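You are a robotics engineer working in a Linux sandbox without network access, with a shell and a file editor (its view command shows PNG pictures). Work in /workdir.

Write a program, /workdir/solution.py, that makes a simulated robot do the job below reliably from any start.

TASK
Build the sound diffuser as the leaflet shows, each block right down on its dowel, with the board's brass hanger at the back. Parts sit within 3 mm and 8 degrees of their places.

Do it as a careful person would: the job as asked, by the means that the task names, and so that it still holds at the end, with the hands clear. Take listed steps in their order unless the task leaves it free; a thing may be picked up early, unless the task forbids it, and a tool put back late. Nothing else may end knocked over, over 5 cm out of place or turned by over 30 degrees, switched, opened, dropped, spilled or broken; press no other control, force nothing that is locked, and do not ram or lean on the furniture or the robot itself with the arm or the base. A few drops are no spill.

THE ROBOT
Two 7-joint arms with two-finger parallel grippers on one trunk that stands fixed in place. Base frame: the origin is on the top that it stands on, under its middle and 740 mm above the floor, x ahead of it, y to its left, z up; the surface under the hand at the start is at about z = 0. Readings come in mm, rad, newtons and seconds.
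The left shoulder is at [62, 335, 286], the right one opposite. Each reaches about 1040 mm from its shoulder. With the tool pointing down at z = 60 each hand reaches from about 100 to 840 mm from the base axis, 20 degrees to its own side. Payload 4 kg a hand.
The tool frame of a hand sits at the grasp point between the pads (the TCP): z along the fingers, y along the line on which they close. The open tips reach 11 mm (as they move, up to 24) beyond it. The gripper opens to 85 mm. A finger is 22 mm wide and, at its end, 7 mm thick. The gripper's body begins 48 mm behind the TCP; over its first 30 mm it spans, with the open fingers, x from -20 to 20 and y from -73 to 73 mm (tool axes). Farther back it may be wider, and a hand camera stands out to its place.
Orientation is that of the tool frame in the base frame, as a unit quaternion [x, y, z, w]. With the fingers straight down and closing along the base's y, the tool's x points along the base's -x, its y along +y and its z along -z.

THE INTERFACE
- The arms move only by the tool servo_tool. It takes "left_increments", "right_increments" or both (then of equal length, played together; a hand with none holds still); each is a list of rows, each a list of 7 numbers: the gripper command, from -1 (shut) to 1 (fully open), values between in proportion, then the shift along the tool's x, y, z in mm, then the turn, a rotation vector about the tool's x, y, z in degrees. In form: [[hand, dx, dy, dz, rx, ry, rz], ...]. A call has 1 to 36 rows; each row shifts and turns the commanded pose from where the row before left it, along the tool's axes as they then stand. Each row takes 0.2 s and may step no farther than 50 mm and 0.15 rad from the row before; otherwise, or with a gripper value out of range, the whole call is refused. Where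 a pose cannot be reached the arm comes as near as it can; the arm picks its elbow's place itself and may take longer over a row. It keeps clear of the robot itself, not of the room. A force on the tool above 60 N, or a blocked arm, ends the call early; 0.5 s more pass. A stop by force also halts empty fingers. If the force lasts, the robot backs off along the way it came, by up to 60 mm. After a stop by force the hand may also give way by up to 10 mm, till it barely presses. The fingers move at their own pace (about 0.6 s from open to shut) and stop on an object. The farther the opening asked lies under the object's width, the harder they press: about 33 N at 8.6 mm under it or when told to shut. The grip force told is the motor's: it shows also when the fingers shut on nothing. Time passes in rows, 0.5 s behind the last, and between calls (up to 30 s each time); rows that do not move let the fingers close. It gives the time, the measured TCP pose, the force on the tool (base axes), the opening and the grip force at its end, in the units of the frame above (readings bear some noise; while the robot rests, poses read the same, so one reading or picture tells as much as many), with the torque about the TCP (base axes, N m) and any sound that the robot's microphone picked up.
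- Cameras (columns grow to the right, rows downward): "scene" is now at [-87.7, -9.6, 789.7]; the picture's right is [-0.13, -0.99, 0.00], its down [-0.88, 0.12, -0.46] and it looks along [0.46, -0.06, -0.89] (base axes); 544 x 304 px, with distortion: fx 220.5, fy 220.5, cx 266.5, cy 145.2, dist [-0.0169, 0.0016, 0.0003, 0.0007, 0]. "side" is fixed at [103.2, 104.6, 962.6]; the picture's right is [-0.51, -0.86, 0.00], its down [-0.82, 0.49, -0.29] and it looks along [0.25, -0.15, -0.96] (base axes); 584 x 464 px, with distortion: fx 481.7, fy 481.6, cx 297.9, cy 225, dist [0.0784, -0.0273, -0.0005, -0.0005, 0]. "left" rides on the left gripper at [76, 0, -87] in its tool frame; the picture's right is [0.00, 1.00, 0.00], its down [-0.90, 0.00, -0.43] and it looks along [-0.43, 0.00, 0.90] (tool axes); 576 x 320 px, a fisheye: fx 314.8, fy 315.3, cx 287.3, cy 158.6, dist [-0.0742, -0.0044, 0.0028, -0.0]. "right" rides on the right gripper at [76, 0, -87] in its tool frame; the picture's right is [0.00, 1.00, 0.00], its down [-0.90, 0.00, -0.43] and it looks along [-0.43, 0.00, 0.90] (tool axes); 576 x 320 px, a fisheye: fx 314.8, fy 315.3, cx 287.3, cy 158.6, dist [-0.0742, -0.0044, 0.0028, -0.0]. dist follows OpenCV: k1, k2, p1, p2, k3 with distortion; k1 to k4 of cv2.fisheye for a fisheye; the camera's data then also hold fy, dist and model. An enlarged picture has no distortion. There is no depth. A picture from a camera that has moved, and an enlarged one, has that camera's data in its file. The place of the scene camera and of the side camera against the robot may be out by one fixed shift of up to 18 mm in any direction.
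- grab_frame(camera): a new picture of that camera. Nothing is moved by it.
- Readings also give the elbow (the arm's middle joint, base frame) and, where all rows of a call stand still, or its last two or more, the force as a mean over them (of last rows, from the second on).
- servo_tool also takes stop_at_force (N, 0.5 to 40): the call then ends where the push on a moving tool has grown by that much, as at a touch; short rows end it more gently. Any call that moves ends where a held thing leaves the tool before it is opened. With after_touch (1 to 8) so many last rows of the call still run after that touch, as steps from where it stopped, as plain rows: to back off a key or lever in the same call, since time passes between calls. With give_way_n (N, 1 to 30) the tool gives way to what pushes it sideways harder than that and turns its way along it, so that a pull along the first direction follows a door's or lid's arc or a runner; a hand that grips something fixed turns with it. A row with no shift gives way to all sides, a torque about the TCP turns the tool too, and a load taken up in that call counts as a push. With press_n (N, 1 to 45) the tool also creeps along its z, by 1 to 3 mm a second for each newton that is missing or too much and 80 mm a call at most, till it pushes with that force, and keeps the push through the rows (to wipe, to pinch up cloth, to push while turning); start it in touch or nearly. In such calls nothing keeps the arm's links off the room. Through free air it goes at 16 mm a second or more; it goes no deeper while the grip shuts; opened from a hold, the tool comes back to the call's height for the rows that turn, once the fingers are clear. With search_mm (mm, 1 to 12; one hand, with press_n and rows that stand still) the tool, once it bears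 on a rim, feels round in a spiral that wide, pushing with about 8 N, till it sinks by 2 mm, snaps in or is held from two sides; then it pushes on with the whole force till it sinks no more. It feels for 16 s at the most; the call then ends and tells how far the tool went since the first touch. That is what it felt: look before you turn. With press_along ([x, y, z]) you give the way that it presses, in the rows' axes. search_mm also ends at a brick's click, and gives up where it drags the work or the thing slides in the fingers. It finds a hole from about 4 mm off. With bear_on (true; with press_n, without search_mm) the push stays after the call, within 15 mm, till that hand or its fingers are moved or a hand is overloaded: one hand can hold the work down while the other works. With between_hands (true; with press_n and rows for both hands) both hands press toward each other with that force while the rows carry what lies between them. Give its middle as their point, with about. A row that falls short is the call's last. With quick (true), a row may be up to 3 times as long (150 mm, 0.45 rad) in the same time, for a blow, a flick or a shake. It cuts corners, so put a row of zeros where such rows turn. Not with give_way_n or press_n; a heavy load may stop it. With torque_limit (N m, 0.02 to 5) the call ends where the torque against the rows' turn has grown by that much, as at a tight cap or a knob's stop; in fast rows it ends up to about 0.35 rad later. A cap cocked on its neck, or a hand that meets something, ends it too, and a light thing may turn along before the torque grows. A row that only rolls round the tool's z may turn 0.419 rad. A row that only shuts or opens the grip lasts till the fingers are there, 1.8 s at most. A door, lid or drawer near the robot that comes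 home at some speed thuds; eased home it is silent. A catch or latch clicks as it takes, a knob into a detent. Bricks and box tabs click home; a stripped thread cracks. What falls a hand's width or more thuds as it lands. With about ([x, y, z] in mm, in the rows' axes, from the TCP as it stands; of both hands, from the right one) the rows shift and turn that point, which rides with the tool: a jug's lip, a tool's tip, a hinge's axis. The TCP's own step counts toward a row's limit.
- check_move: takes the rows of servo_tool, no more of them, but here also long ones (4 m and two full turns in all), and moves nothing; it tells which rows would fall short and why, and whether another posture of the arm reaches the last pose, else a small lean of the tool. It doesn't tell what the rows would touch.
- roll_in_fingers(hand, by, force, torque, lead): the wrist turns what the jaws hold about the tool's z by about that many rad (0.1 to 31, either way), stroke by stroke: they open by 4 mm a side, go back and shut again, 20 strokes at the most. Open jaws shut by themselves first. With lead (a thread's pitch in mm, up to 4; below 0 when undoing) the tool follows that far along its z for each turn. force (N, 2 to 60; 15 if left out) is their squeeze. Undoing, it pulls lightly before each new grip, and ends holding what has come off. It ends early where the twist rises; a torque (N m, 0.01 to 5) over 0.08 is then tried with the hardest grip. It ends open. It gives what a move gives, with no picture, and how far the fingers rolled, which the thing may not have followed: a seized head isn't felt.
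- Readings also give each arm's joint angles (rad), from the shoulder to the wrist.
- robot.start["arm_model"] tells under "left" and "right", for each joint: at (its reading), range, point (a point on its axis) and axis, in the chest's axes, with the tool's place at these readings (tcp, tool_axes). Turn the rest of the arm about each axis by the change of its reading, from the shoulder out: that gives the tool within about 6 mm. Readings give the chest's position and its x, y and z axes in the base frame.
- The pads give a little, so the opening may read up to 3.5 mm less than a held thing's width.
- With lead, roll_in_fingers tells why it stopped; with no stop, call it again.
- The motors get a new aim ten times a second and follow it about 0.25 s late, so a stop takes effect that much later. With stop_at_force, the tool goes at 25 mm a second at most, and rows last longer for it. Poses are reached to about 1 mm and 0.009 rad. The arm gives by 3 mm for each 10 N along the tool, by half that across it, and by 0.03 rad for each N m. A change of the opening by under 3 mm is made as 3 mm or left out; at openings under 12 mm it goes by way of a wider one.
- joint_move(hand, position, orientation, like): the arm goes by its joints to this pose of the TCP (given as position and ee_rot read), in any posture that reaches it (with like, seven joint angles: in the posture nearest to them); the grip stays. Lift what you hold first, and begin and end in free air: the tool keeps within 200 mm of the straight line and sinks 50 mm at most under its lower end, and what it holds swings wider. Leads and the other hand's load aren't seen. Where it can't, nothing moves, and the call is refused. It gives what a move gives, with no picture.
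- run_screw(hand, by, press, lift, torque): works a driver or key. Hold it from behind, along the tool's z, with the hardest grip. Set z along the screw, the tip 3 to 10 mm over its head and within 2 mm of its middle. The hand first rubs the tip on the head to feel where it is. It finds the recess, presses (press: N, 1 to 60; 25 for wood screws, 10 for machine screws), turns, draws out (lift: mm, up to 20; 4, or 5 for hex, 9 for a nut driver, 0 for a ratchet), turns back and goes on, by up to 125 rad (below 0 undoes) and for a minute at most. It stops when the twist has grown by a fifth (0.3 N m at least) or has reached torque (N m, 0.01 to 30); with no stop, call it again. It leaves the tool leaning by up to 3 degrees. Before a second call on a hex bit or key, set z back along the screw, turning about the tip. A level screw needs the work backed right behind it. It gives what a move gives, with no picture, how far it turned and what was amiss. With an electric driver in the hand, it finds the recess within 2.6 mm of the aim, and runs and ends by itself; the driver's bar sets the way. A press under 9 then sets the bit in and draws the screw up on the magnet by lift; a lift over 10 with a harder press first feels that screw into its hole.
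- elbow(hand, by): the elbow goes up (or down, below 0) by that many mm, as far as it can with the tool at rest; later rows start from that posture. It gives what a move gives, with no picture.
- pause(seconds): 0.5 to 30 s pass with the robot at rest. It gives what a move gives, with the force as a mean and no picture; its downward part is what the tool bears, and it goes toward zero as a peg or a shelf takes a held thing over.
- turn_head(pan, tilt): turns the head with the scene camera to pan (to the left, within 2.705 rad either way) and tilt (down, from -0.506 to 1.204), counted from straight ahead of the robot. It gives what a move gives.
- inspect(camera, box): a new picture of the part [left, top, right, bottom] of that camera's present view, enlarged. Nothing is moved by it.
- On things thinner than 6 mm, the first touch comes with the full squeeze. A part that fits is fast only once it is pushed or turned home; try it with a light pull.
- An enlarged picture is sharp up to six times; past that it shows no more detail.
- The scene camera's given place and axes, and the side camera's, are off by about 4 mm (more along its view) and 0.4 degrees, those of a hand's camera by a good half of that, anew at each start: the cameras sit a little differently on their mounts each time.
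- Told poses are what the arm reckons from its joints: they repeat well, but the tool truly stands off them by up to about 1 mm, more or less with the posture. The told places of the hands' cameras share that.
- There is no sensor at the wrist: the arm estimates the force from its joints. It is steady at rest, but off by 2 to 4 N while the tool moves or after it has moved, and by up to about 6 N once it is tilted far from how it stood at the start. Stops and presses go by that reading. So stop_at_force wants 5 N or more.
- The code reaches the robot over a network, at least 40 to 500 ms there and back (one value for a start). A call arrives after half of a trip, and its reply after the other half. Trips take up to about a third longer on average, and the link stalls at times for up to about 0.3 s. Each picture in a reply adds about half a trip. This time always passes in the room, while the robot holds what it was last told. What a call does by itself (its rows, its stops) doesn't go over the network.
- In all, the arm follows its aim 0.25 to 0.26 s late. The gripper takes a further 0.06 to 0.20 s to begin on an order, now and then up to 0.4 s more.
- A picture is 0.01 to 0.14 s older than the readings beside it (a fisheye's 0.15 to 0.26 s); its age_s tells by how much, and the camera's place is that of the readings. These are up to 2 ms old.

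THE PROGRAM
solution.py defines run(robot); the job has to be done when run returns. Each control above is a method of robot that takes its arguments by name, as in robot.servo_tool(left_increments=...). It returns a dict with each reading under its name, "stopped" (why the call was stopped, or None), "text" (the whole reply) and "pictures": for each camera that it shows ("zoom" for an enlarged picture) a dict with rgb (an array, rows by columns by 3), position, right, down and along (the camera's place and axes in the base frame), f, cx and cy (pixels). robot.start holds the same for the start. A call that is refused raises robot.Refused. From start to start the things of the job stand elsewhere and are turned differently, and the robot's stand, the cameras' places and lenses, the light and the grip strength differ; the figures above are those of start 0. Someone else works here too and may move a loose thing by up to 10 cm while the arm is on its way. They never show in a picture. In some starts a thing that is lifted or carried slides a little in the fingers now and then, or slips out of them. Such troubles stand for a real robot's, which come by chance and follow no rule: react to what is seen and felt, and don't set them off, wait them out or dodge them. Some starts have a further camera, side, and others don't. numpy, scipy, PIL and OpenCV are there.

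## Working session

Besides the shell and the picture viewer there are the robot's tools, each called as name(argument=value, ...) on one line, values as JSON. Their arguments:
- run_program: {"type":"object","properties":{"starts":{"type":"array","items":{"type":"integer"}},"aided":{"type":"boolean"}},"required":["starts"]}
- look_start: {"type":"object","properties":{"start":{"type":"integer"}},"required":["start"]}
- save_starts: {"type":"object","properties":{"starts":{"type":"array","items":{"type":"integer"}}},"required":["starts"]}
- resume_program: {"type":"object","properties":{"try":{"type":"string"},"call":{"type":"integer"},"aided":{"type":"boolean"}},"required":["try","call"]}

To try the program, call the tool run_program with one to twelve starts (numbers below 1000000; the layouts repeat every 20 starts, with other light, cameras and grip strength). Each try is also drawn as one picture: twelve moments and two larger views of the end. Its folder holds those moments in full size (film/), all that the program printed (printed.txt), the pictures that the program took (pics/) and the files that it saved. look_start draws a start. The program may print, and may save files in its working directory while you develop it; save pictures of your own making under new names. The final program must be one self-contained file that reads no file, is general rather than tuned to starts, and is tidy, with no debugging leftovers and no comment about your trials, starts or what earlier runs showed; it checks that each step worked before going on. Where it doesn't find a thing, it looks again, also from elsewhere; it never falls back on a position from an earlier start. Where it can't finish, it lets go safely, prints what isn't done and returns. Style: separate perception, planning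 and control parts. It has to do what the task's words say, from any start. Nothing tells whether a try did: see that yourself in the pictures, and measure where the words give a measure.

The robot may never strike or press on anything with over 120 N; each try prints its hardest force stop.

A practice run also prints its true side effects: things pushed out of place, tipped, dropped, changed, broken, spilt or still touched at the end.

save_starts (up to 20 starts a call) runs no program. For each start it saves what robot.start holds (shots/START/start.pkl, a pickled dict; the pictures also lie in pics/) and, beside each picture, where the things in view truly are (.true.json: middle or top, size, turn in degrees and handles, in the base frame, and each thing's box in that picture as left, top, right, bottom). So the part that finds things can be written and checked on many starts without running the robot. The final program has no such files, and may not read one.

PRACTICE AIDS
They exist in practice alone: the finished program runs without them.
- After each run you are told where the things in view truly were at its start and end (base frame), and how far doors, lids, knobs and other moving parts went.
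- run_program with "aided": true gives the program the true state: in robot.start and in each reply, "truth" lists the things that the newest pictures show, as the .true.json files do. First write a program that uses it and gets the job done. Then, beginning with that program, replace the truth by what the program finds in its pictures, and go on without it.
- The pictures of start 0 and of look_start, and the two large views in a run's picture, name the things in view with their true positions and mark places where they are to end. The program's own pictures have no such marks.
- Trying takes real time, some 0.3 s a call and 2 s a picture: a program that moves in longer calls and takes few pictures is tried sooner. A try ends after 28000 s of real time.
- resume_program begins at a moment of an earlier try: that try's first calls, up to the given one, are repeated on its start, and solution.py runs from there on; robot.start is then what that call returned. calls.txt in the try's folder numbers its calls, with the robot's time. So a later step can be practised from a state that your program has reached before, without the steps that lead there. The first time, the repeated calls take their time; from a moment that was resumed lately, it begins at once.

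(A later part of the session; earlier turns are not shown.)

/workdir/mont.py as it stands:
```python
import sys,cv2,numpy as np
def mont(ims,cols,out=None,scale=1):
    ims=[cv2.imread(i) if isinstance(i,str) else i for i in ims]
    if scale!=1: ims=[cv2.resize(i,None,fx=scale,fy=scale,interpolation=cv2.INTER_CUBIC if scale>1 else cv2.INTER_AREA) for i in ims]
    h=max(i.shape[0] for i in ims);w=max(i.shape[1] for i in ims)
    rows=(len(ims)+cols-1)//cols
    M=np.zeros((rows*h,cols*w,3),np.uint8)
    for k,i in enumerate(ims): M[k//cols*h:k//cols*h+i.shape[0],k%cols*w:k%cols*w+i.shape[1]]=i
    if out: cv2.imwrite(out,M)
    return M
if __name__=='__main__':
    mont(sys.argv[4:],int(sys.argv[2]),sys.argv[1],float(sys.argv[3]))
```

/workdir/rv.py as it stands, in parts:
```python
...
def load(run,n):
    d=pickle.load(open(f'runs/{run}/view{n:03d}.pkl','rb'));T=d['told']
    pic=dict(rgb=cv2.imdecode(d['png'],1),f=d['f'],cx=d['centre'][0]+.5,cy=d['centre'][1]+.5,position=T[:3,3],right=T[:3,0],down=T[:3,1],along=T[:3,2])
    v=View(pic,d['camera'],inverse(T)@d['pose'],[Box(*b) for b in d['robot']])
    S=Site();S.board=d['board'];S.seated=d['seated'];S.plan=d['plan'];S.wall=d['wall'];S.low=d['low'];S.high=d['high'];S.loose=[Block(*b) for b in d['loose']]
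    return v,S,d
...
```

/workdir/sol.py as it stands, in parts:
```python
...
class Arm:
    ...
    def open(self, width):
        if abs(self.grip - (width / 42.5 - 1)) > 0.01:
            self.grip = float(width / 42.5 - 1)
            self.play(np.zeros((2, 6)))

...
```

View /workdir/v/end_a.png

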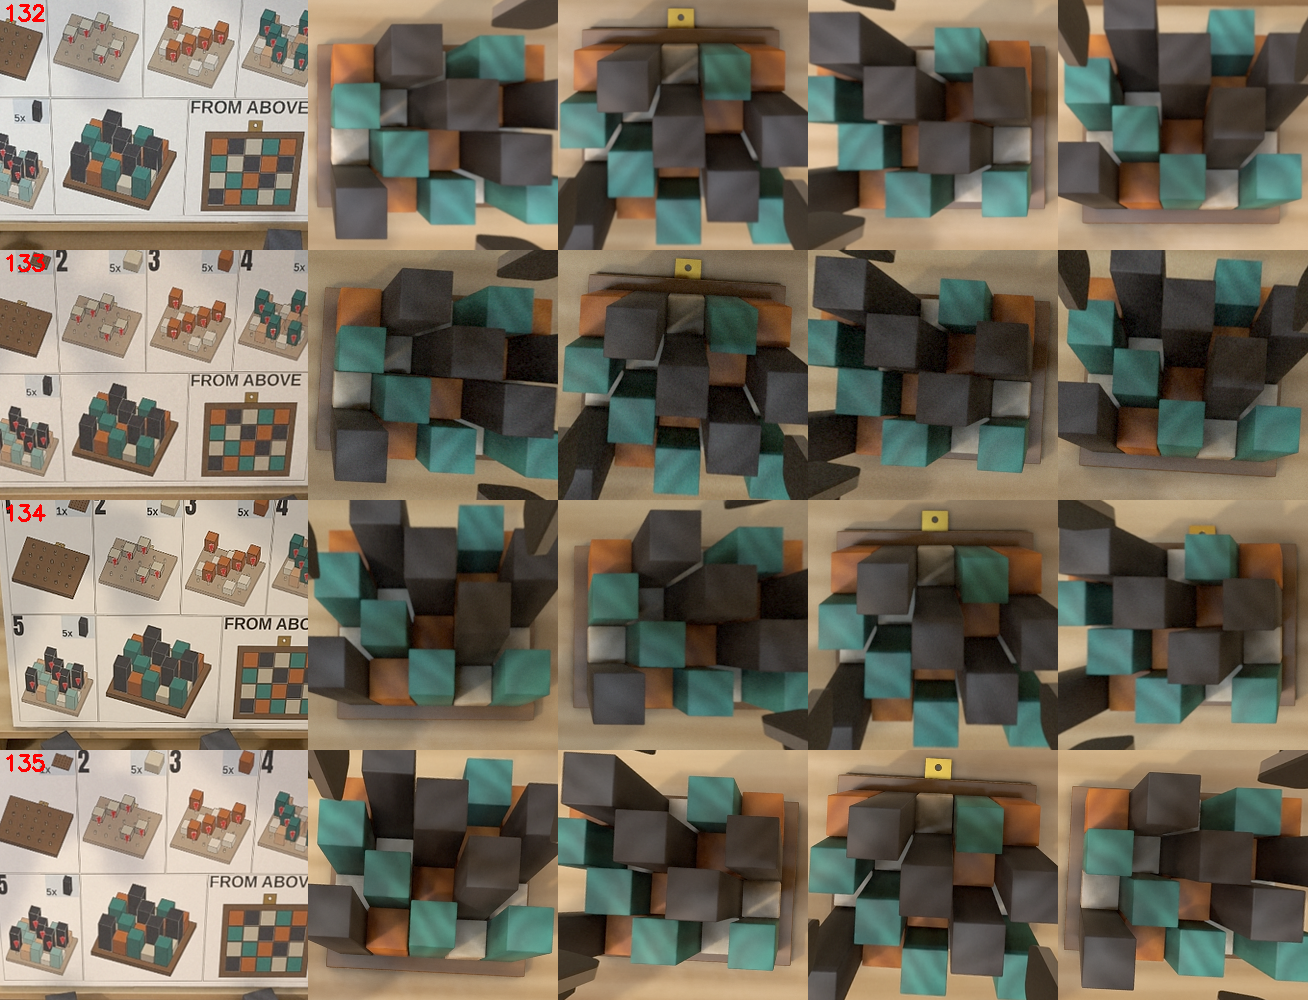

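View /workdir/v/end_b.png

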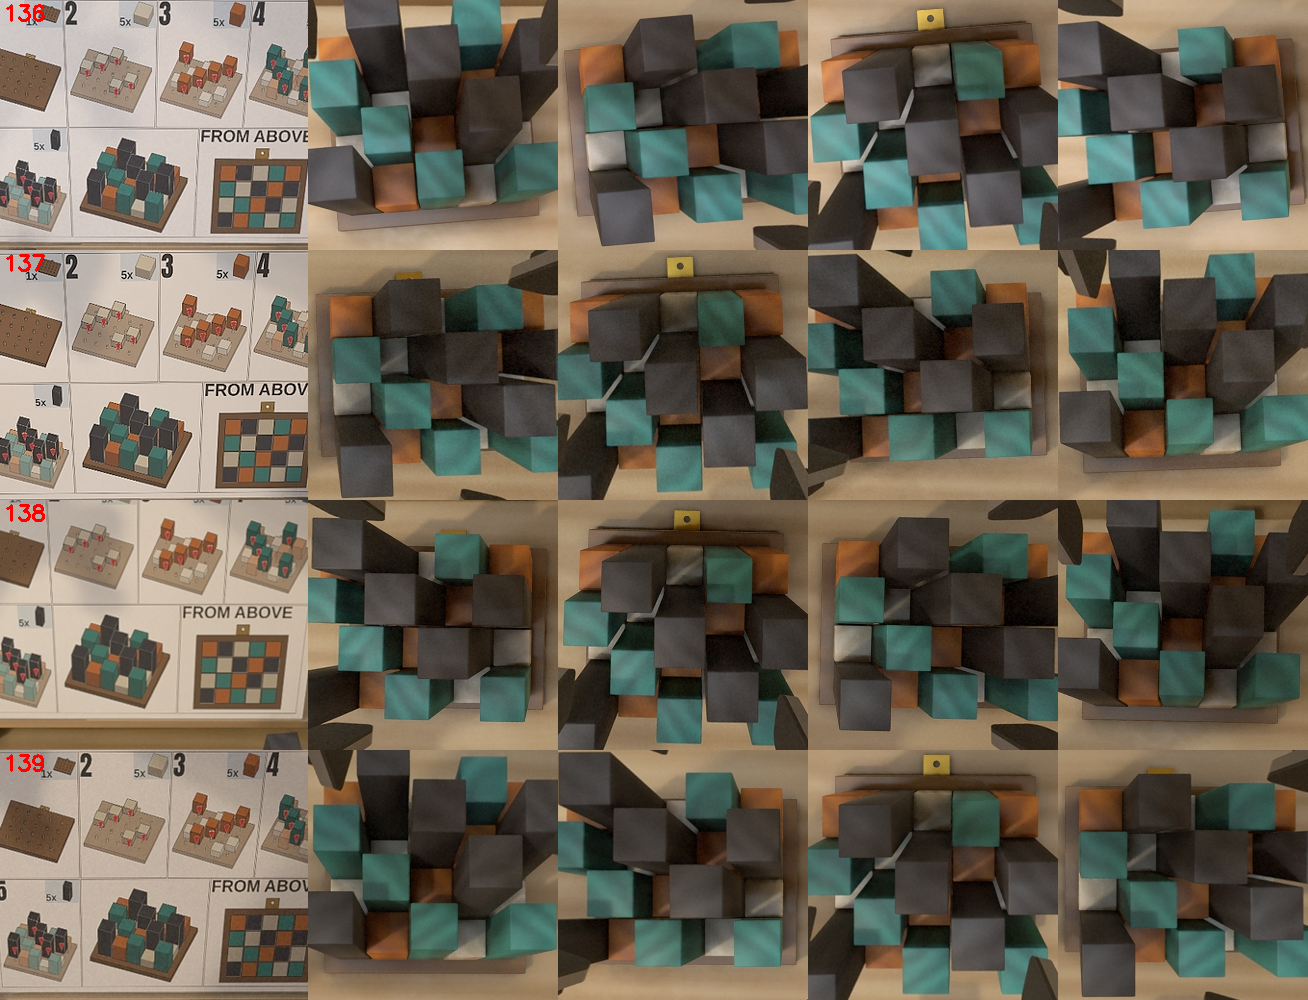

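View /workdir/v/end_c.png

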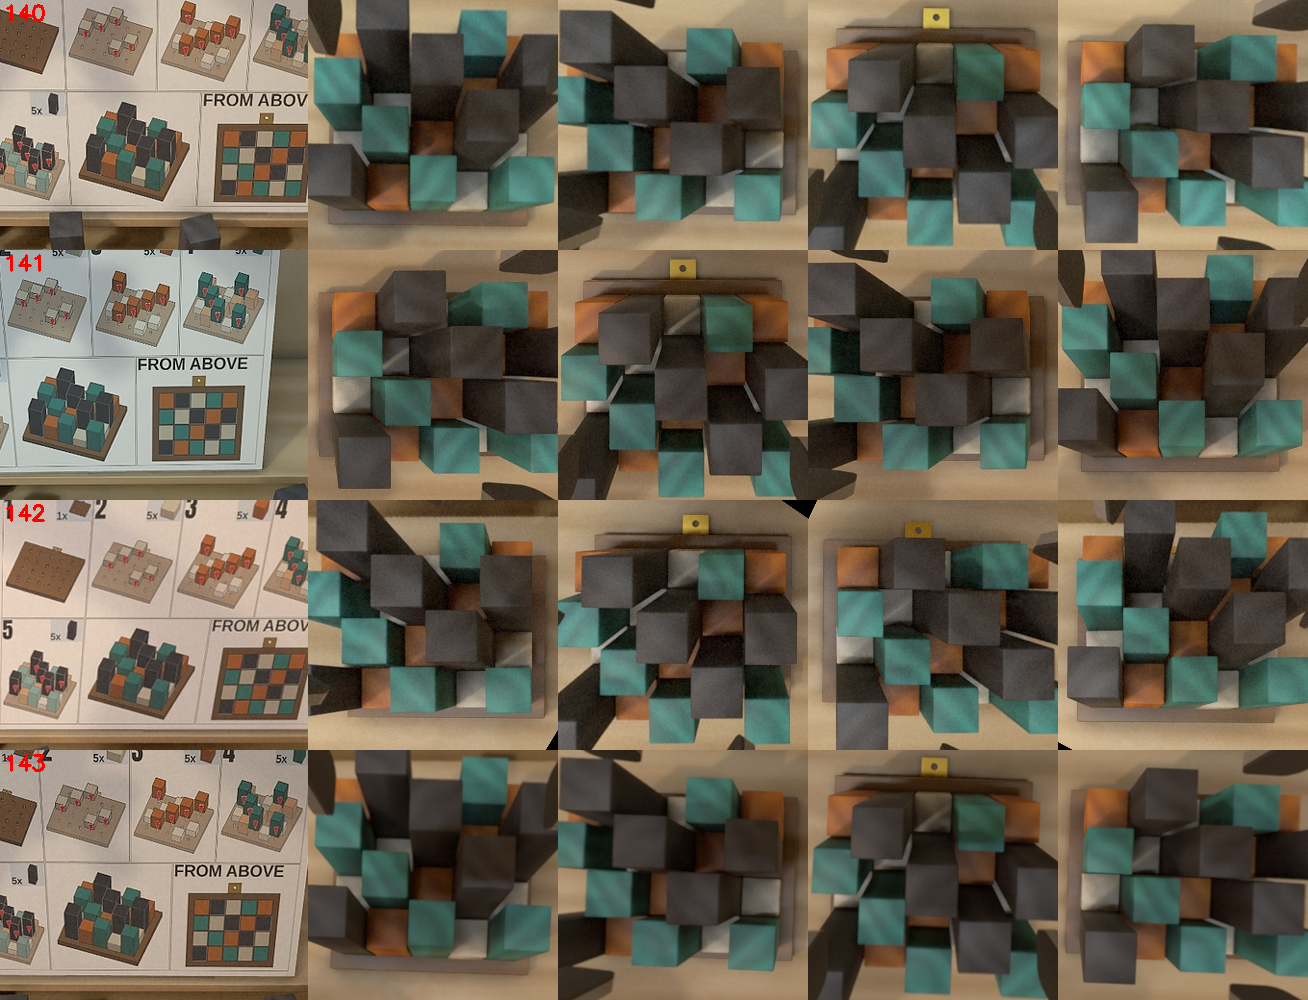

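```bash
cd /workdir && for s in 132 135 138; do echo == $s; grep -n -i -E "stop|touch" runs/018_start$s/calls.txt | head -5; done; head -60 runs/018_start138/calls.txt; cat rp.py
```

```text
== 132
== 135
== 138
1 2.0 s joint_move
2 5.0 s joint_move
3 6.3 s turn_head
4 7.4 s pause
5 7.6 s grab_frame
6 7.8 s inspect
7 9.3 s inspect
8 14.2 s joint_move
9 14.4 s inspect
10 20.6 s joint_move
11 20.7 s inspect
12 26.4 s joint_move
13 26.5 s inspect
14 30.0 s joint_move
15 30.1 s inspect
16 31.6 s inspect
17 33.8 s joint_move
18 34.0 s inspect
19 34.3 s inspect
20 35.1 s inspect
21 39.6 s joint_move
22 39.7 s inspect
23 46.0 s joint_move
24 46.2 s inspect
25 52.1 s joint_move
26 52.2 s inspect
27 56.3 s joint_move
28 57.8 s servo_tool
29 58.0 s inspect
30 64.5 s servo_tool
31 66.0 s servo_tool
32 67.9 s servo_tool
33 71.0 s joint_move
34 71.2 s inspect
35 77.0 s servo_tool
36 78.3 s servo_tool
37 80.2 s servo_tool
38 80.3 s inspect
39 84.0 s joint_move
40 85.3 s servo_tool
41 85.5 s inspect
42 92.0 s servo_tool
43 93.9 s servo_tool
44 95.8 s servo_tool
45 98.1 s joint_move
46 98.3 s inspect
47 104.2 s servo_tool
48 105.4 s servo_tool
49 107.3 s servo_tool
50 107.5 s inspect
51 110.5 s joint_move
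52 112.0 s servo_tool
53 112.2 s inspect
54 118.6 s servo_tool
55 120.1 s servo_tool
56 122.0 s servo_tool
57 124.3 s joint_move
58 124.5 s inspect
59 130.3 s servo_tool
60 131.6 s servo_tool
from mock import *
import json,glob
def pics(run): return sorted(int(f.split('/')[-1].split('_')[0]) for f in glob.glob(f'runs/{run}/pics/*_zoom.png'))
def view(run,n,cam,cal,opening=85):
    d=json.load(open(f'runs/{run}/pics/{n:03d}_zoom.json'));d['rgb']=cv2.imread(f'runs/{run}/pics/{n:03d}_zoom.png')[...,::-1]
    if d['position'][2]>700: cam='scene'
    boxes=[]
    if cam!='scene':
        R=np.c_[d['right'],d['down'],d['along']];Rc=Rotation.from_matrix(np.c_[[0,1,0],[-.9026,0,-.4305],[-.4305,0,.9026]]).as_matrix()
        tool=make_pose(d['position'],R)@inverse(make_pose(CAMERA_PLACE,Rc));boxes=[b.moved(tool) for b in hand_boxes(opening) if b.pose[0,3]<30]
    return View(d,cam,cal.mounts[cam],boxes)
def survey(run):
    P=pics(run);cal=Calibration();S=Site()
    v=view(run,P[1],'scene',cal);r,m=locate_board(v,{},[],LEVEL);S.board=cal.add(v,r);votes=hanger_vote(v,S.board)
    hands=[n for n in P if json.load(open(f'runs/{run}/pics/{n:03d}_zoom.json'))['position'][2]<700][:6]
    for k,n in enumerate(hands):
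        v=view(run,n,'right' if k<3 else 'left',cal);r,m=locate_board(v,{},[],LEVEL)
        if abs(wrap(yaw_of(r)-yaw_of(S.board)))>QUARTER: r=r@turn('z',np.pi)
        S.board=cal.add(v,r);votes+=hanger_vote(v,S.board)
    if votes<0: S.board=S.board@turn('z',np.pi)
    S.plan=PLAN
    return S,cal,P
```

```bash
cd /workdir && cat > events.py <<'E'
import sys,glob,json,cv2,numpy as np
from mont import mont
ims=[]
for d in sys.argv[2:]:
    Z=sorted(glob.glob(d+'/pics/*_zoom.png'));H=[json.load(open(f[:-4]+'.json'))['position'][2]>700 for f in Z]
    for i in range(14,len(Z)-3):
        if H[i] and H[i+1] and H[i+2] and not H[i-1]:
            print(d,Z[i-1][-12:],Z[i][-12:])
            first=[f for f,h in zip(Z[:12],H) if h]
            for f in [Z[i-1],Z[i+1],Z[i+2]]:
                im=cv2.imread(f);im=cv2.resize(im,(307,307)) if im.shape[0]>400 else im
                cv2.putText(im,d[-3:]+' '+f[-12:-9],(3,20),0,.7,(0,0,255),2);ims.append(im)
cv2.imwrite(sys.argv[1],np.vstack([np.hstack(ims[i:i+3]) for i in range(0,len(ims),3)]))
E
python events.py v/ev.png runs/018_start132 runs/018_start135 runs/018_start138
```

```text
runs/018_start132 079_zoom.png 087_zoom.png
runs/018_start135 114_zoom.png 121_zoom.png
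runs/018_start138 101_zoom.png 106_zoom.png
```

View /workdir/v/ev.png

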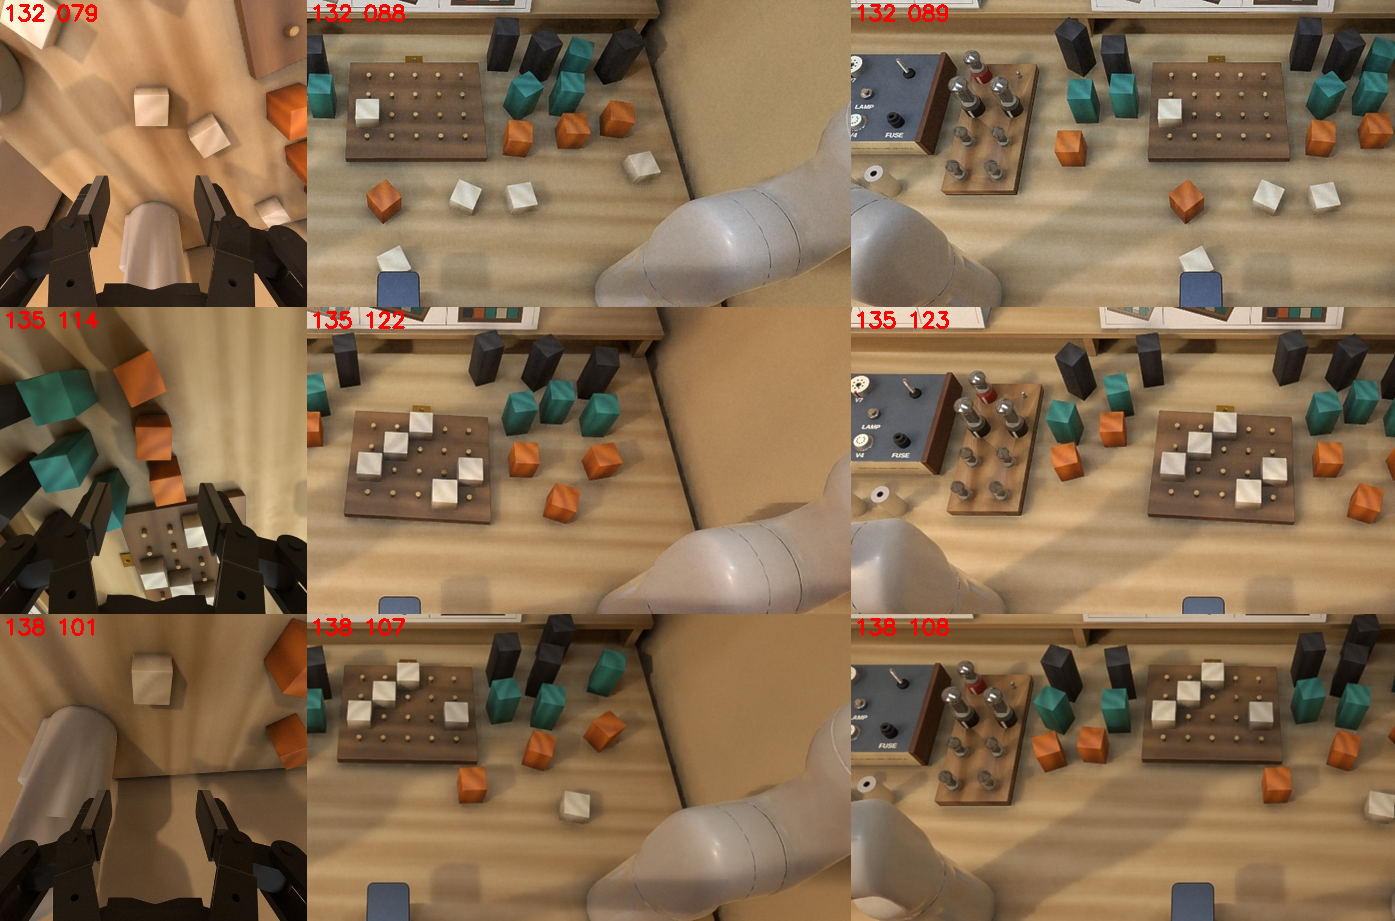

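run_program(starts=[144,145,146,147,148,149,150,151,164,183,207,222])

```text
start 144: the program ran to its end; ended at 713 s after 307 calls; force stops 0; side effects: none; picture: runs/019_start144/film.png
truly, at the start (base frame, mm): dowel board middle [361.0, -29.0, 16.0], turned -82.0 degrees; short block middle [326.0, 204.0, 28.0], turned -73.0 degrees; tallest block middle [461.0, 222.0, 53.0], turned 91.0 degrees; shortest block middle [225.0, 236.0, 15.0], turned 88.0 degrees; tall block middle [396.0, 196.0, 40.0], turned 97.0 degrees; short block middle [328.0, 140.0, 28.0], turned 92.0 degrees; tall block middle [388.0, 137.0, 40.0], turned 89.0 degrees; shortest block middle [168.0, 127.0, 15.0], turned 108.0 degrees; tallest block middle [468.0, 152.0, 53.0], turned 100.0 degrees; short block middle [289.0, -210.0, 28.0], turned 95.0 degrees; tallest block middle [472.0, -205.0, 53.0], turned 75.0 degrees; shortest block middle [129.0, -93.0, 15.0], turned 108.0 degrees; tall block middle [388.0, -203.0, 40.0], turned 79.0 degrees; short block middle [338.0, -272.0, 28.0], turned 80.0 degrees; tallest block middle [508.0, -296.0, 53.0], turned 100.0 degrees; shortest block middle [139.0, -199.0, 15.0], turned 54.0 degrees
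truly, at the end (base frame, mm): dowel board middle [361.0, -32.0, 16.0], turned -90.0 degrees; short block middle [329.0, -32.0, 46.0], turned -90.0 degrees; tallest block middle [289.0, 48.0, 71.0], turned 0.0 degrees; shortest block middle [369.0, 8.0, 33.0], turned 90.0 degrees; tall block middle [328.0, 8.0, 58.0], turned 89.0 degrees; short block middle [289.0, 8.0, 46.0], turned 89.0 degrees; tall block middle [408.0, -71.0, 58.0], turned 90.0 degrees; shortest block middle [329.0, 48.0, 33.0], turned 91.0 degrees; tallest block middle [409.0, 8.0, 71.0], turned 90.0 degrees; short block middle [409.0, 48.0, 46.0], turned 90.0 degrees; tallest block middle [368.0, -112.0, 71.0], turned 90.0 degrees; shortest block middle [288.0, -72.0, 33.0], turned 89.0 degrees; tall block middle [369.0, 48.0, 58.0], turned 90.0 degrees; short block middle [369.0, -72.0, 46.0], turned 90.0 degrees; tallest block middle [368.0, -32.0, 71.0], turned 180.0 degrees; shortest block middle [328.0, -112.0, 33.0], turned 91.0 degrees
The diffuser is built.

start 145: the program ran to its end; ended at 866 s after 315 calls; force stops 0; side effects: none; picture: runs/019_start145/film.png
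truly, at the start (base frame, mm): dowel board middle [393.0, -57.0, 16.0], turned -1.0 degrees; short block middle [172.0, 32.0, 28.0], turned 78.0 degrees; tallest block middle [449.0, 191.0, 53.0], turned 66.0 degrees; shortest block middle [250.0, 182.0, 15.0], turned 87.0 degrees; tall block middle [382.0, 151.0, 40.0], turned 92.0 degrees; short block middle [308.0, 118.0, 28.0], turned 74.0 degrees; tall block middle [385.0, 91.0, 40.0], turned 88.0 degrees; shortest block middle [232.0, 7.0, 15.0], turned 91.0 degrees; tallest block middle [452.0, 97.0, 53.0], turned 112.0 degrees; short block middle [304.0, -215.0, 28.0], turned -117.0 degrees; tallest block middle [462.0, -231.0, 53.0], turned 109.0 degrees; shortest block middle [218.0, -163.0, 15.0], turned 48.0 degrees; tall block middle [392.0, -221.0, 40.0], turned 59.0 degrees; short block middle [328.0, -307.0, 28.0], turned 105.0 degrees; tallest block middle [481.0, -325.0, 53.0], turned 100.0 degrees; shortest block middle [227.0, -302.0, 15.0], turned 70.0 degrees
truly, at the end (base frame, mm): dowel board middle [398.0, -58.0, 16.0], turned -90.0 degrees; short block middle [446.0, 22.0, 46.0], turned -90.0 degrees; tallest block middle [326.0, 22.0, 71.0], turned 0.0 degrees; shortest block middle [446.0, -58.0, 33.0], turned 0.0 degrees; tall block middle [326.0, -57.0, 58.0], turned 90.0 degrees; short block middle [366.0, -58.0, 46.0], turned 90.0 degrees; tall block middle [406.0, 22.0, 58.0], turned 90.0 degrees; shortest block middle [406.0, -17.0, 33.0], turned 90.0 degrees; tallest block middle [446.0, -18.0, 71.0], turned 90.0 degrees; short block middle [406.0, -98.0, 46.0], turned -91.0 degrees; tallest block middle [406.0, -137.0, 71.0], turned 90.0 degrees; shortest block middle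 [326.0, -98.0, 33.0], turned 0.0 degrees; tall block middle [366.0, -18.0, 58.0], turned 90.0 degrees; short block middle [326.0, -18.0, 46.0], turned 90.0 degrees; tallest block middle [406.0, -58.0, 71.0], turned 180.0 degrees; shortest block middle [366.0, -138.0, 33.0], turned 90.0 degrees
Looking again: the fingers did not close on the part.
The diffuser is built.

start 146: the program ran to its end; ended at 719 s after 313 calls; force stops 0; side effects: none; picture: runs/019_start146/film.png
truly, at the start (base frame, mm): dowel board middle [375.0, -141.0, 16.0], turned -93.0 degrees; short block middle [290.0, 129.0, 28.0], turned 82.0 degrees; tallest block middle [452.0, 105.0, 53.0], turned 111.0 degrees; shortest block middle [158.0, -3.0, 15.0], turned 110.0 degrees; tall block middle [380.0, 94.0, 40.0], turned 82.0 degrees; short block middle [210.0, -94.0, 28.0], turned 94.0 degrees; tall block middle [377.0, 30.0, 40.0], turned 88.0 degrees; shortest block middle [297.0, 45.0, 15.0], turned 76.0 degrees; tallest block middle [448.0, 35.0, 53.0], turned 103.0 degrees; short block middle [295.0, -300.0, 28.0], turned 83.0 degrees; tallest block middle [481.0, -303.0, 53.0], turned 84.0 degrees; shortest block middle [144.0, -244.0, 15.0], turned 83.0 degrees; tall block middle [371.0, -296.0, 40.0], turned 90.0 degrees; short block middle [335.0, -371.0, 28.0], turned 81.0 degrees; tallest block middle [495.0, -398.0, 53.0], turned 82.0 degrees; shortest block middle [174.0, -303.0, 15.0], turned 101.0 degrees
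truly, at the end (base frame, mm): dowel board middle [375.0, -140.0, 16.0], turned -93.0 degrees; short block middle [342.0, -138.0, 46.0], turned 87.0 degrees; tallest block middle [307.0, -57.0, 71.0], turned -4.0 degrees; shortest block middle [422.0, -143.0, 33.0], turned 86.0 degrees; tall block middle [297.0, -216.0, 58.0], turned -3.0 degrees; short block middle [304.0, -97.0, 46.0], turned 87.0 degrees; tall block middle [345.0, -99.0, 58.0], turned 87.0 degrees; shortest block middle [384.0, -101.0, 33.0], turned 87.0 degrees; tallest block middle [424.0, -103.0, 71.0], turned 87.0 degrees; short block middle [380.0, -181.0, 46.0], turned 87.0 degrees; tallest block middle [340.0, -178.0, 71.0], turned 86.0 degrees; shortest block middle [347.0, -59.0, 33.0], turned 177.0 degrees; tall block middle [420.0, -183.0, 58.0], turned 87.0 degrees; short block middle [418.0, -223.0, 46.0], turned 87.0 degrees; tallest block middle [377.0, -220.0, 71.0], turned 87.0 degrees; shortest block middle [338.0, -219.0, 33.0], turned 177.0 degrees
Looking again: the right arm did not arrive (stopped in row 6 (right hand): the held thing left the tool; the commanded pose is now the measured one).
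The diffuser is built.

start 147: the program ran to its end; ended at 597 s after 284 calls; force stops 0; side effects: none; picture: runs/019_start147/film.png
truly, at the start (base frame, mm): dowel board middle [374.0, -78.0, 16.0], turned -85.0 degrees; short block middle [301.0, 150.0, 28.0], turned 117.0 degrees; tallest block middle [485.0, 165.0, 53.0], turned 67.0 degrees; shortest block middle [147.0, 87.0, 15.0], turned 78.0 degrees; tall block middle [389.0, 172.0, 40.0], turned 143.0 degrees; short block middle [199.0, -31.0, 28.0], turned 65.0 degrees; tall block middle [392.0, 90.0, 40.0], turned 87.0 degrees; shortest block middle [248.0, 85.0, 15.0], turned 88.0 degrees; tallest block middle [478.0, 93.0, 53.0], turned 65.0 degrees; short block middle [339.0, -241.0, 28.0], turned 102.0 degrees; tallest block middle [470.0, -248.0, 53.0], turned 81.0 degrees; shortest block middle [246.0, -242.0, 15.0], turned 112.0 degrees; tall block middle [399.0, -258.0, 40.0], turned 102.0 degrees; short block middle [293.0, -317.0, 28.0], turned 87.0 degrees; tallest block middle [475.0, -329.0, 53.0], turned 90.0 degrees; shortest block middle [154.0, -313.0, 15.0], turned 124.0 degrees
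truly, at the end (base frame, mm): dowel board middle [375.0, -78.0, 16.0], turned -85.0 degrees; short block middle [299.0, -44.0, 46.0], turned 95.0 degrees; tallest block middle [296.0, -4.0, 71.0], turned 5.0 degrees; shortest block middle [336.0, 0.0, 33.0], turned 94.0 degrees; tall block middle [425.0, -113.0, 58.0], turned -175.0 degrees; short block middle [415.0, 6.0, 46.0], turned 5.0 degrees; tall block middle [376.0, 2.0, 58.0], turned 95.0 degrees; shortest block middle [379.0, -38.0, 33.0], turned 95.0 degrees; tallest block middle [418.0, -34.0, 71.0], turned 95.0 degrees; short block middle [385.0, -117.0, 46.0], turned 94.0 degrees; tallest block middle [382.0, -77.0, 71.0], turned 95.0 degrees; shortest block middle [306.0, -123.0, 33.0], turned 94.0 degrees; tall block middle [303.0, -84.0, 58.0], turned 94.0 degrees; short block middle [428.0, -154.0, 46.0], turned -176.0 degrees; tallest block middle [389.0, -157.0, 71.0], turned 95.0 degrees; shortest block middle [349.0, -160.0, 33.0], turned 95.0 degrees
The diffuser is built.

start 148: the program ran to its end; ended at 1001 s after 444 calls; force stops 0; side effects: none; picture: runs/019_start148/film.png
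truly, at the start (base frame, mm): dowel board middle [383.0, -71.0, 16.0], turned 87.0 degrees; short block middle [296.0, 164.0, 28.0], turned 107.0 degrees; tallest block middle [470.0, 177.0, 53.0], turned 76.0 degrees; shortest block middle [120.0, 120.0, 15.0], turned 81.0 degrees; tall block middle [367.0, 145.0, 40.0], turned 103.0 degrees; short block middle [188.0, -9.0, 28.0], turned 69.0 degrees; tall block middle [374.0, 88.0, 40.0], turned 91.0 degrees; shortest block middle [182.0, 77.0, 15.0], turned 76.0 degrees; tallest block middle [445.0, 117.0, 53.0], turned 92.0 degrees; short block middle [201.0, -184.0, 28.0], turned 90.0 degrees; tallest block middle [453.0, -259.0, 53.0], turned 106.0 degrees; shortest block middle [135.0, -183.0, 15.0], turned 71.0 degrees; tall block middle [381.0, -241.0, 40.0], turned 83.0 degrees; short block middle [173.0, -294.0, 28.0], turned 86.0 degrees; tallest block middle [484.0, -347.0, 53.0], turned 111.0 degrees; shortest block middle [302.0, -287.0, 15.0], turned 59.0 degrees
truly, at the end (base frame, mm): dowel board middle [396.0, -70.0, 16.0], turned -91.0 degrees; short block middle [403.0, -110.0, 46.0], turned 89.0 degrees; tallest block middle [403.0, -70.0, 71.0], turned 89.0 degrees; shortest block middle [404.0, -30.0, 33.0], turned 0.0 degrees; tall block middle [405.0, 10.0, 58.0], turned 89.0 degrees; short block middle [324.0, -29.0, 46.0], turned -91.0 degrees; tall block middle [364.0, -29.0, 58.0], turned 89.0 degrees; shortest block middle [364.0, 10.0, 33.0], turned 179.0 degrees; tallest block middle [444.0, -31.0, 71.0], turned 92.0 degrees; short block middle [363.0, -69.0, 46.0], turned 89.0 degrees; tallest block middle [325.0, 11.0, 71.0], turned 179.0 degrees; shortest block middle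 [323.0, -109.0, 33.0], turned 89.0 degrees; tall block middle [323.0, -149.0, 58.0], turned 89.0 degrees; short block middle [445.0, 9.0, 46.0], turned -1.0 degrees; tallest block middle [363.0, -110.0, 71.0], turned 179.0 degrees; shortest block middle [443.0, -71.0, 33.0], turned 89.0 degrees
Looking again: the left arm did not arrive (stopped (left hand): the held thing left the tool; the commanded pose is now the measured one).
Looking again: a block slipped out of the fingers.
Looking again: the blocks do not stand where they did.
Looking again: the fingers did not close on the part.
The diffuser is built.

start 149: the program ran to its end; ended at 690 s after 314 calls; force stops 0; side effects: none; picture: runs/019_start149/film.png
truly, at the start (base frame, mm): dowel board middle [373.0, -80.0, 16.0], turned -90.0 degrees; short block middle [302.0, 154.0, 28.0], turned 81.0 degrees; tallest block middle [439.0, 155.0, 53.0], turned 119.0 degrees; shortest block middle [151.0, 61.0, 15.0], turned 101.0 degrees; tall block middle [373.0, 162.0, 40.0], turned 87.0 degrees; short block middle [306.0, 96.0, 28.0], turned 88.0 degrees; tall block middle [365.0, 83.0, 40.0], turned 86.0 degrees; shortest block middle [230.0, 88.0, 15.0], turned 111.0 degrees; tallest block middle [447.0, 77.0, 53.0], turned 76.0 degrees; short block middle [303.0, -249.0, 28.0], turned 40.0 degrees; tallest block middle [439.0, -252.0, 53.0], turned 75.0 degrees; shortest block middle [166.0, -227.0, 15.0], turned 84.0 degrees; tall block middle [378.0, -249.0, 40.0], turned 87.0 degrees; short block middle [294.0, -332.0, 28.0], turned 71.0 degrees; tallest block middle [479.0, -330.0, 53.0], turned 96.0 degrees; shortest block middle [184.0, -332.0, 15.0], turned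 88.0 degrees
truly, at the end (base frame, mm): dowel board middle [373.0, -80.0, 16.0], turned -90.0 degrees; short block middle [300.0, -40.0, 46.0], turned 90.0 degrees; tallest block middle [300.0, 0.0, 71.0], turned 0.0 degrees; shortest block middle [340.0, 0.0, 33.0], turned 89.0 degrees; tall block middle [380.0, 0.0, 58.0], turned 90.0 degrees; short block middle [380.0, -120.0, 46.0], turned 90.0 degrees; tall block middle [340.0, -40.0, 58.0], turned 90.0 degrees; shortest block middle [380.0, -40.0, 33.0], turned 90.0 degrees; tallest block middle [420.0, -40.0, 71.0], turned 90.0 degrees; short block middle [340.0, -80.0, 46.0], turned 90.0 degrees; tallest block middle [380.0, -160.0, 71.0], turned 90.0 degrees; shortest block middle [421.0, -80.0, 33.0], turned 90.0 degrees; tall block middle [420.0, -120.0, 58.0], turned 90.0 degrees; short block middle [420.0, 0.0, 46.0], turned -180.0 degrees; tallest block middle [380.0, -80.0, 71.0], turned 91.0 degrees; shortest block middle [301.0, -120.0, 33.0], turned 90.0 degrees
Looking again: the fingers did not close on the part.
The diffuser is built.

start 150: the program ran to its end; ended at 668 s after 295 calls; force stops 0; side effects: none; picture: runs/019_start150/film.png
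truly, at the start (base frame, mm): dowel board middle [352.0, -327.0, 16.0], turned -87.0 degrees; short block middle [337.0, -78.0, 28.0], turned 88.0 degrees; tallest block middle [462.0, -84.0, 53.0], turned 70.0 degrees; shortest block middle [232.0, -73.0, 15.0], turned 54.0 degrees; tall block middle [395.0, -83.0, 40.0], turned 105.0 degrees; short block middle [300.0, -148.0, 28.0], turned 119.0 degrees; tall block middle [423.0, -148.0, 40.0], turned 88.0 degrees; shortest block middle [125.0, -229.0, 15.0], turned 69.0 degrees; tallest block middle [486.0, -152.0, 53.0], turned 97.0 degrees; short block middle [303.0, -496.0, 28.0], turned 89.0 degrees; tallest block middle [446.0, -507.0, 53.0], turned 63.0 degrees; shortest block middle [138.0, -405.0, 15.0], turned 107.0 degrees; tall block middle [375.0, -510.0, 40.0], turned 90.0 degrees; short block middle [299.0, -578.0, 28.0], turned 68.0 degrees; tallest block middle [438.0, -582.0, 53.0], turned 92.0 degrees; shortest block middle [104.0, -492.0, 15.0], turned 64.0 degrees
truly, at the end (base frame, mm): dowel board middle [352.0, -327.0, 16.0], turned -87.0 degrees; short block middle [396.0, -245.0, 46.0], turned 3.0 degrees; tallest block middle [360.0, -327.0, 71.0], turned 3.0 degrees; shortest block middle [316.0, -248.0, 33.0], turned 3.0 degrees; tall block middle [318.0, -289.0, 58.0], turned 93.0 degrees; short block middle [278.0, -290.0, 46.0], turned 92.0 degrees; tall block middle [357.0, -247.0, 58.0], turned 93.0 degrees; shortest block middle [399.0, -325.0, 33.0], turned 92.0 degrees; tallest block middle [398.0, -285.0, 71.0], turned 92.0 degrees; short block middle [320.0, -328.0, 46.0], turned 92.0 degrees; tallest block middle [364.0, -406.0, 71.0], turned 92.0 degrees; shortest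 block middle [281.0, -370.0, 33.0], turned -88.0 degrees; tall block middle [284.0, -410.0, 58.0], turned 92.0 degrees; short block middle [362.0, -366.0, 46.0], turned 93.0 degrees; tallest block middle [322.0, -369.0, 71.0], turned 92.0 degrees; shortest block middle [358.0, -287.0, 33.0], turned 93.0 degrees
The diffuser is built.

start 151: the program ran to its end; ended at 606 s after 284 calls; force stops 0; side effects: none; picture: runs/019_start151/film.png
truly, at the start (base frame, mm): dowel board middle [347.0, -136.0, 16.0], turned -88.0 degrees; short block middle [299.0, 123.0, 28.0], turned 76.0 degrees; tallest block middle [438.0, 146.0, 53.0], turned 98.0 degrees; shortest block middle [234.0, 94.0, 15.0], turned 97.0 degrees; tall block middle [367.0, 124.0, 40.0], turned 112.0 degrees; short block middle [302.0, 33.0, 28.0], turned 91.0 degrees; tall block middle [364.0, 29.0, 40.0], turned 96.0 degrees; shortest block middle [112.0, -66.0, 15.0], turned 61.0 degrees; tallest block middle [452.0, 74.0, 53.0], turned 69.0 degrees; short block middle [304.0, -304.0, 28.0], turned 103.0 degrees; tallest block middle [481.0, -295.0, 53.0], turned 114.0 degrees; shortest block middle [196.0, -261.0, 15.0], turned 89.0 degrees; tall block middle [372.0, -308.0, 40.0], turned 88.0 degrees; short block middle [310.0, -369.0, 28.0], turned 87.0 degrees; tallest block middle [443.0, -380.0, 53.0], turned 92.0 degrees; shortest block middle [199.0, -341.0, 15.0], turned 119.0 degrees
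truly, at the end (base frame, mm): dowel board middle [347.0, -136.0, 16.0], turned -88.0 degrees; short block middle [392.0, -54.0, 46.0], turned 92.0 degrees; tallest block middle [273.0, -59.0, 71.0], turned 2.0 degrees; shortest block middle [312.0, -56.0, 33.0], turned 92.0 degrees; tall block middle [352.0, -55.0, 58.0], turned 92.0 degrees; short block middle [274.0, -99.0, 46.0], turned 92.0 degrees; tall block middle [314.0, -97.0, 58.0], turned 92.0 degrees; shortest block middle [354.0, -96.0, 33.0], turned 92.0 degrees; tallest block middle [355.0, -136.0, 71.0], turned 92.0 degrees; short block middle [315.0, -137.0, 46.0], turned 92.0 degrees; tallest block middle [393.0, -94.0, 71.0], turned -178.0 degrees; shortest block middle [277.0, -178.0, 33.0], turned 92.0 degrees; tall block middle [275.0, -138.0, 58.0], turned 92.0 degrees; short block middle [356.0, -175.0, 46.0], turned 92.0 degrees; tallest block middle [358.0, -215.0, 71.0], turned 91.0 degrees; shortest block middle [395.0, -134.0, 33.0], turned -178.0 degrees
The diffuser is built.

start 164: the program ran to its end; ended at 833 s after 357 calls; force stops 0; side effects: none; picture: runs/019_start164/film.png
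truly, at the start (base frame, mm): dowel board middle [361.0, -29.0, 16.0], turned -82.0 degrees; short block middle [326.0, 204.0, 28.0], turned -73.0 degrees; tallest block middle [461.0, 222.0, 53.0], turned 91.0 degrees; shortest block middle [225.0, 236.0, 15.0], turned 88.0 degrees; tall block middle [396.0, 196.0, 40.0], turned 97.0 degrees; short block middle [328.0, 140.0, 28.0], turned 92.0 degrees; tall block middle [388.0, 137.0, 40.0], turned 89.0 degrees; shortest block middle [168.0, 127.0, 15.0], turned 108.0 degrees; tallest block middle [468.0, 152.0, 53.0], turned 100.0 degrees; short block middle [289.0, -210.0, 28.0], turned 95.0 degrees; tallest block middle [472.0, -205.0, 53.0], turned 75.0 degrees; shortest block middle [129.0, -93.0, 15.0], turned 108.0 degrees; tall block middle [388.0, -203.0, 40.0], turned 79.0 degrees; short block middle [338.0, -272.0, 28.0], turned 80.0 degrees; tallest block middle [508.0, -296.0, 53.0], turned 100.0 degrees; shortest block middle [139.0, -199.0, 15.0], turned 54.0 degrees
truly, at the end (base frame, mm): dowel board middle [362.0, -31.0, 16.0], turned -90.0 degrees; short block middle [369.0, -71.0, 46.0], turned -90.0 degrees; tallest block middle [369.0, -31.0, 71.0], turned 90.0 degrees; shortest block middle [369.0, 9.0, 33.0], turned 90.0 degrees; tall block middle [290.0, -111.0, 58.0], turned 89.0 degrees; short block middle [329.0, -31.0, 46.0], turned 90.0 degrees; tall block middle [369.0, 49.0, 58.0], turned 90.0 degrees; shortest block middle [329.0, 49.0, 33.0], turned 90.0 degrees; tallest block middle [409.0, 9.0, 71.0], turned 90.0 degrees; short block middle [409.0, -111.0, 46.0], turned 90.0 degrees; tallest block middle [330.0, -71.0, 71.0], turned 90.0 degrees; shortest block middle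 [289.0, -71.0, 33.0], turned 90.0 degrees; tall block middle [409.0, -71.0, 58.0], turned 90.0 degrees; short block middle [409.0, 49.0, 46.0], turned 90.0 degrees; tallest block middle [289.0, 49.0, 71.0], turned 90.0 degrees; shortest block middle [329.0, -111.0, 33.0], turned 90.0 degrees
Looking again: the right arm did not arrive (stopped (right hand): the held thing left the tool; the commanded pose is now the measured one).
Looking again: the right arm did not arrive (stopped in row 5 (right hand): the held thing left the tool; the commanded pose is now the measured one).
The diffuser is built.

start 183: the program ran to its end; ended at 606 s after 293 calls; force stops 0; side effects: none; picture: runs/019_start183/film.png
truly, at the start (base frame, mm): dowel board middle [392.0, -28.0, 16.0], turned -92.0 degrees; short block middle [310.0, 235.0, 28.0], turned 107.0 degrees; tallest block middle [454.0, 215.0, 53.0], turned 82.0 degrees; shortest block middle [192.0, 198.0, 15.0], turned 101.0 degrees; tall block middle [393.0, 205.0, 40.0], turned 111.0 degrees; short block middle [234.0, 25.0, 28.0], turned 60.0 degrees; tall block middle [398.0, 136.0, 40.0], turned 101.0 degrees; shortest block middle [323.0, 146.0, 15.0], turned 96.0 degrees; tallest block middle [469.0, 139.0, 53.0], turned 92.0 degrees; short block middle [242.0, -136.0, 28.0], turned 86.0 degrees; tallest block middle [470.0, -187.0, 53.0], turned 100.0 degrees; shortest block middle [185.0, -209.0, 15.0], turned 84.0 degrees; tall block middle [402.0, -209.0, 40.0], turned 63.0 degrees; short block middle [333.0, -252.0, 28.0], turned 105.0 degrees; tallest block middle [492.0, -251.0, 53.0], turned 87.0 degrees; shortest block middle [242.0, -232.0, 15.0], turned 89.0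 degrees
truly, at the end (base frame, mm): dowel board middle [393.0, -28.0, 16.0], turned -92.0 degrees; short block middle [443.0, 50.0, 46.0], turned 88.0 degrees; tallest block middle [324.0, 55.0, 71.0], turned 89.0 degrees; shortest block middle [363.0, 54.0, 33.0], turned 88.0 degrees; tall block middle [321.0, -25.0, 58.0], turned -2.0 degrees; short block middle [322.0, 15.0, 46.0], turned 88.0 degrees; tall block middle [403.0, 52.0, 58.0], turned 88.0 degrees; shortest block middle [402.0, 12.0, 33.0], turned 88.0 degrees; tallest block middle [442.0, 11.0, 71.0], turned 87.0 degrees; short block middle [360.0, -26.0, 46.0], turned 88.0 degrees; tallest block middle [359.0, -66.0, 71.0], turned 88.0 degrees; shortest block middle [441.0, -29.0, 33.0], turned 88.0 degrees; tall block middle [439.0, -70.0, 58.0], turned 88.0 degrees; short block middle [399.0, -68.0, 46.0], turned 88.0 degrees; tallest block middle [397.0, -108.0, 71.0], turned 88.0 degrees; shortest block middle [358.0, -107.0, 33.0], turned 88.0 degrees
Looking again: the hand met something on its way down.
The diffuser is built.

start 207: the program ran to its end; ended at 605 s after 279 calls; force stops 0; side effects: none; picture: runs/019_start207/film.png
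truly, at the start (base frame, mm): dowel board middle [374.0, -78.0, 16.0], turned -85.0 degrees; short block middle [301.0, 151.0, 28.0], turned 117.0 degrees; tallest block middle [485.0, 165.0, 53.0], turned 67.0 degrees; shortest block middle [147.0, 87.0, 15.0], turned 78.0 degrees; tall block middle [389.0, 172.0, 40.0], turned 143.0 degrees; short block middle [199.0, -31.0, 28.0], turned 65.0 degrees; tall block middle [392.0, 90.0, 40.0], turned 87.0 degrees; shortest block middle [247.0, 85.0, 15.0], turned 88.0 degrees; tallest block middle [478.0, 93.0, 53.0], turned 65.0 degrees; short block middle [339.0, -241.0, 28.0], turned 102.0 degrees; tallest block middle [470.0, -248.0, 53.0], turned 81.0 degrees; shortest block middle [246.0, -242.0, 15.0], turned 112.0 degrees; tall block middle [399.0, -258.0, 40.0], turned 102.0 degrees; short block middle [293.0, -317.0, 28.0], turned 88.0 degrees; tallest block middle [475.0, -329.0, 53.0], turned 90.0 degrees; shortest block middle [154.0, -313.0, 15.0], turned 124.0 degrees
truly, at the end (base frame, mm): dowel board middle [375.0, -78.0, 16.0], turned -85.0 degrees; short block middle [299.0, -44.0, 46.0], turned 94.0 degrees; tallest block middle [296.0, -4.0, 71.0], turned 4.0 degrees; shortest block middle [336.0, -1.0, 33.0], turned 95.0 degrees; tall block middle [426.0, -114.0, 58.0], turned -175.0 degrees; short block middle [415.0, 6.0, 46.0], turned 4.0 degrees; tall block middle [376.0, 2.0, 58.0], turned 95.0 degrees; shortest block middle [379.0, -37.0, 33.0], turned 95.0 degrees; tallest block middle [419.0, -34.0, 71.0], turned 95.0 degrees; short block middle [386.0, -117.0, 46.0], turned 94.0 degrees; tallest block middle [389.0, -157.0, 71.0], turned 95.0 degrees; shortest block middle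 [422.0, -74.0, 33.0], turned 95.0 degrees; tall block middle [309.0, -164.0, 58.0], turned 94.0 degrees; short block middle [428.0, -153.0, 46.0], turned -176.0 degrees; tallest block middle [382.0, -77.0, 71.0], turned 95.0 degrees; shortest block middle [306.0, -123.0, 33.0], turned -175.0 degrees
The diffuser is built.

start 222: the program ran to its end; ended at 821 s after 363 calls; force stops 0; side effects: none; picture: runs/019_start222/film.png
truly, at the start (base frame, mm): dowel board middle [406.0, -238.0, 16.0], turned -90.0 degrees; short block middle [310.0, -5.0, 28.0], turned 86.0 degrees; tallest block middle [456.0, -3.0, 53.0], turned 85.0 degrees; shortest block middle [125.0, -21.0, 15.0], turned 90.0 degrees; tall block middle [371.0, 15.0, 40.0], turned 84.0 degrees; short block middle [244.0, -140.0, 28.0], turned 97.0 degrees; tall block middle [372.0, -43.0, 40.0], turned 83.0 degrees; shortest block middle [250.0, -15.0, 15.0], turned 110.0 degrees; tallest block middle [467.0, -75.0, 53.0], turned 111.0 degrees; short block middle [213.0, -317.0, 28.0], turned 59.0 degrees; tallest block middle [452.0, -401.0, 53.0], turned 60.0 degrees; shortest block middle [144.0, -293.0, 15.0], turned 115.0 degrees; tall block middle [378.0, -399.0, 40.0], turned 87.0 degrees; short block middle [301.0, -451.0, 28.0], turned 105.0 degrees; tallest block middle [469.0, -483.0, 53.0], turned 95.0 degrees; shortest block middle [226.0, -455.0, 15.0], turned 80.0 degrees
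truly, at the end (base frame, mm): dowel board middle [406.0, -238.0, 16.0], turned -90.0 degrees; short block middle [374.0, -238.0, 46.0], turned 90.0 degrees; tallest block middle [334.0, -158.0, 71.0], turned 90.0 degrees; shortest block middle [375.0, -158.0, 33.0], turned 90.0 degrees; tall block middle [374.0, -198.0, 58.0], turned 0.0 degrees; short block middle [334.0, -198.0, 46.0], turned 89.0 degrees; tall block middle [453.0, -279.0, 58.0], turned 89.0 degrees; shortest block middle [453.0, -238.0, 33.0], turned 89.0 degrees; tallest block middle [454.0, -199.0, 71.0], turned 89.0 degrees; short block middle [454.0, -159.0, 46.0], turned -1.0 degrees; tallest block middle [373.0, -278.0, 71.0], turned 89.0 degrees; shortest block middle [374.0, -318.0, 33.0], turned 180.0 degrees; tall block middle [333.0, -318.0, 58.0], turned 89.0 degrees; short block middle [413.0, -278.0, 46.0], turned 180.0 degrees; tallest block middle [413.0, -318.0, 71.0], turned 89.0 degrees; shortest block middle [414.0, -198.0, 33.0], turned 90.0 degrees
Looking again: the right arm did not arrive (stopped (right hand): the held thing left the tool; the commanded pose is now the measured one).
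Looking again: the right arm did not arrive (stopped in row 5 (right hand): the held thing left the tool; the commanded pose is now the measured one).
The diffuser is built.
```

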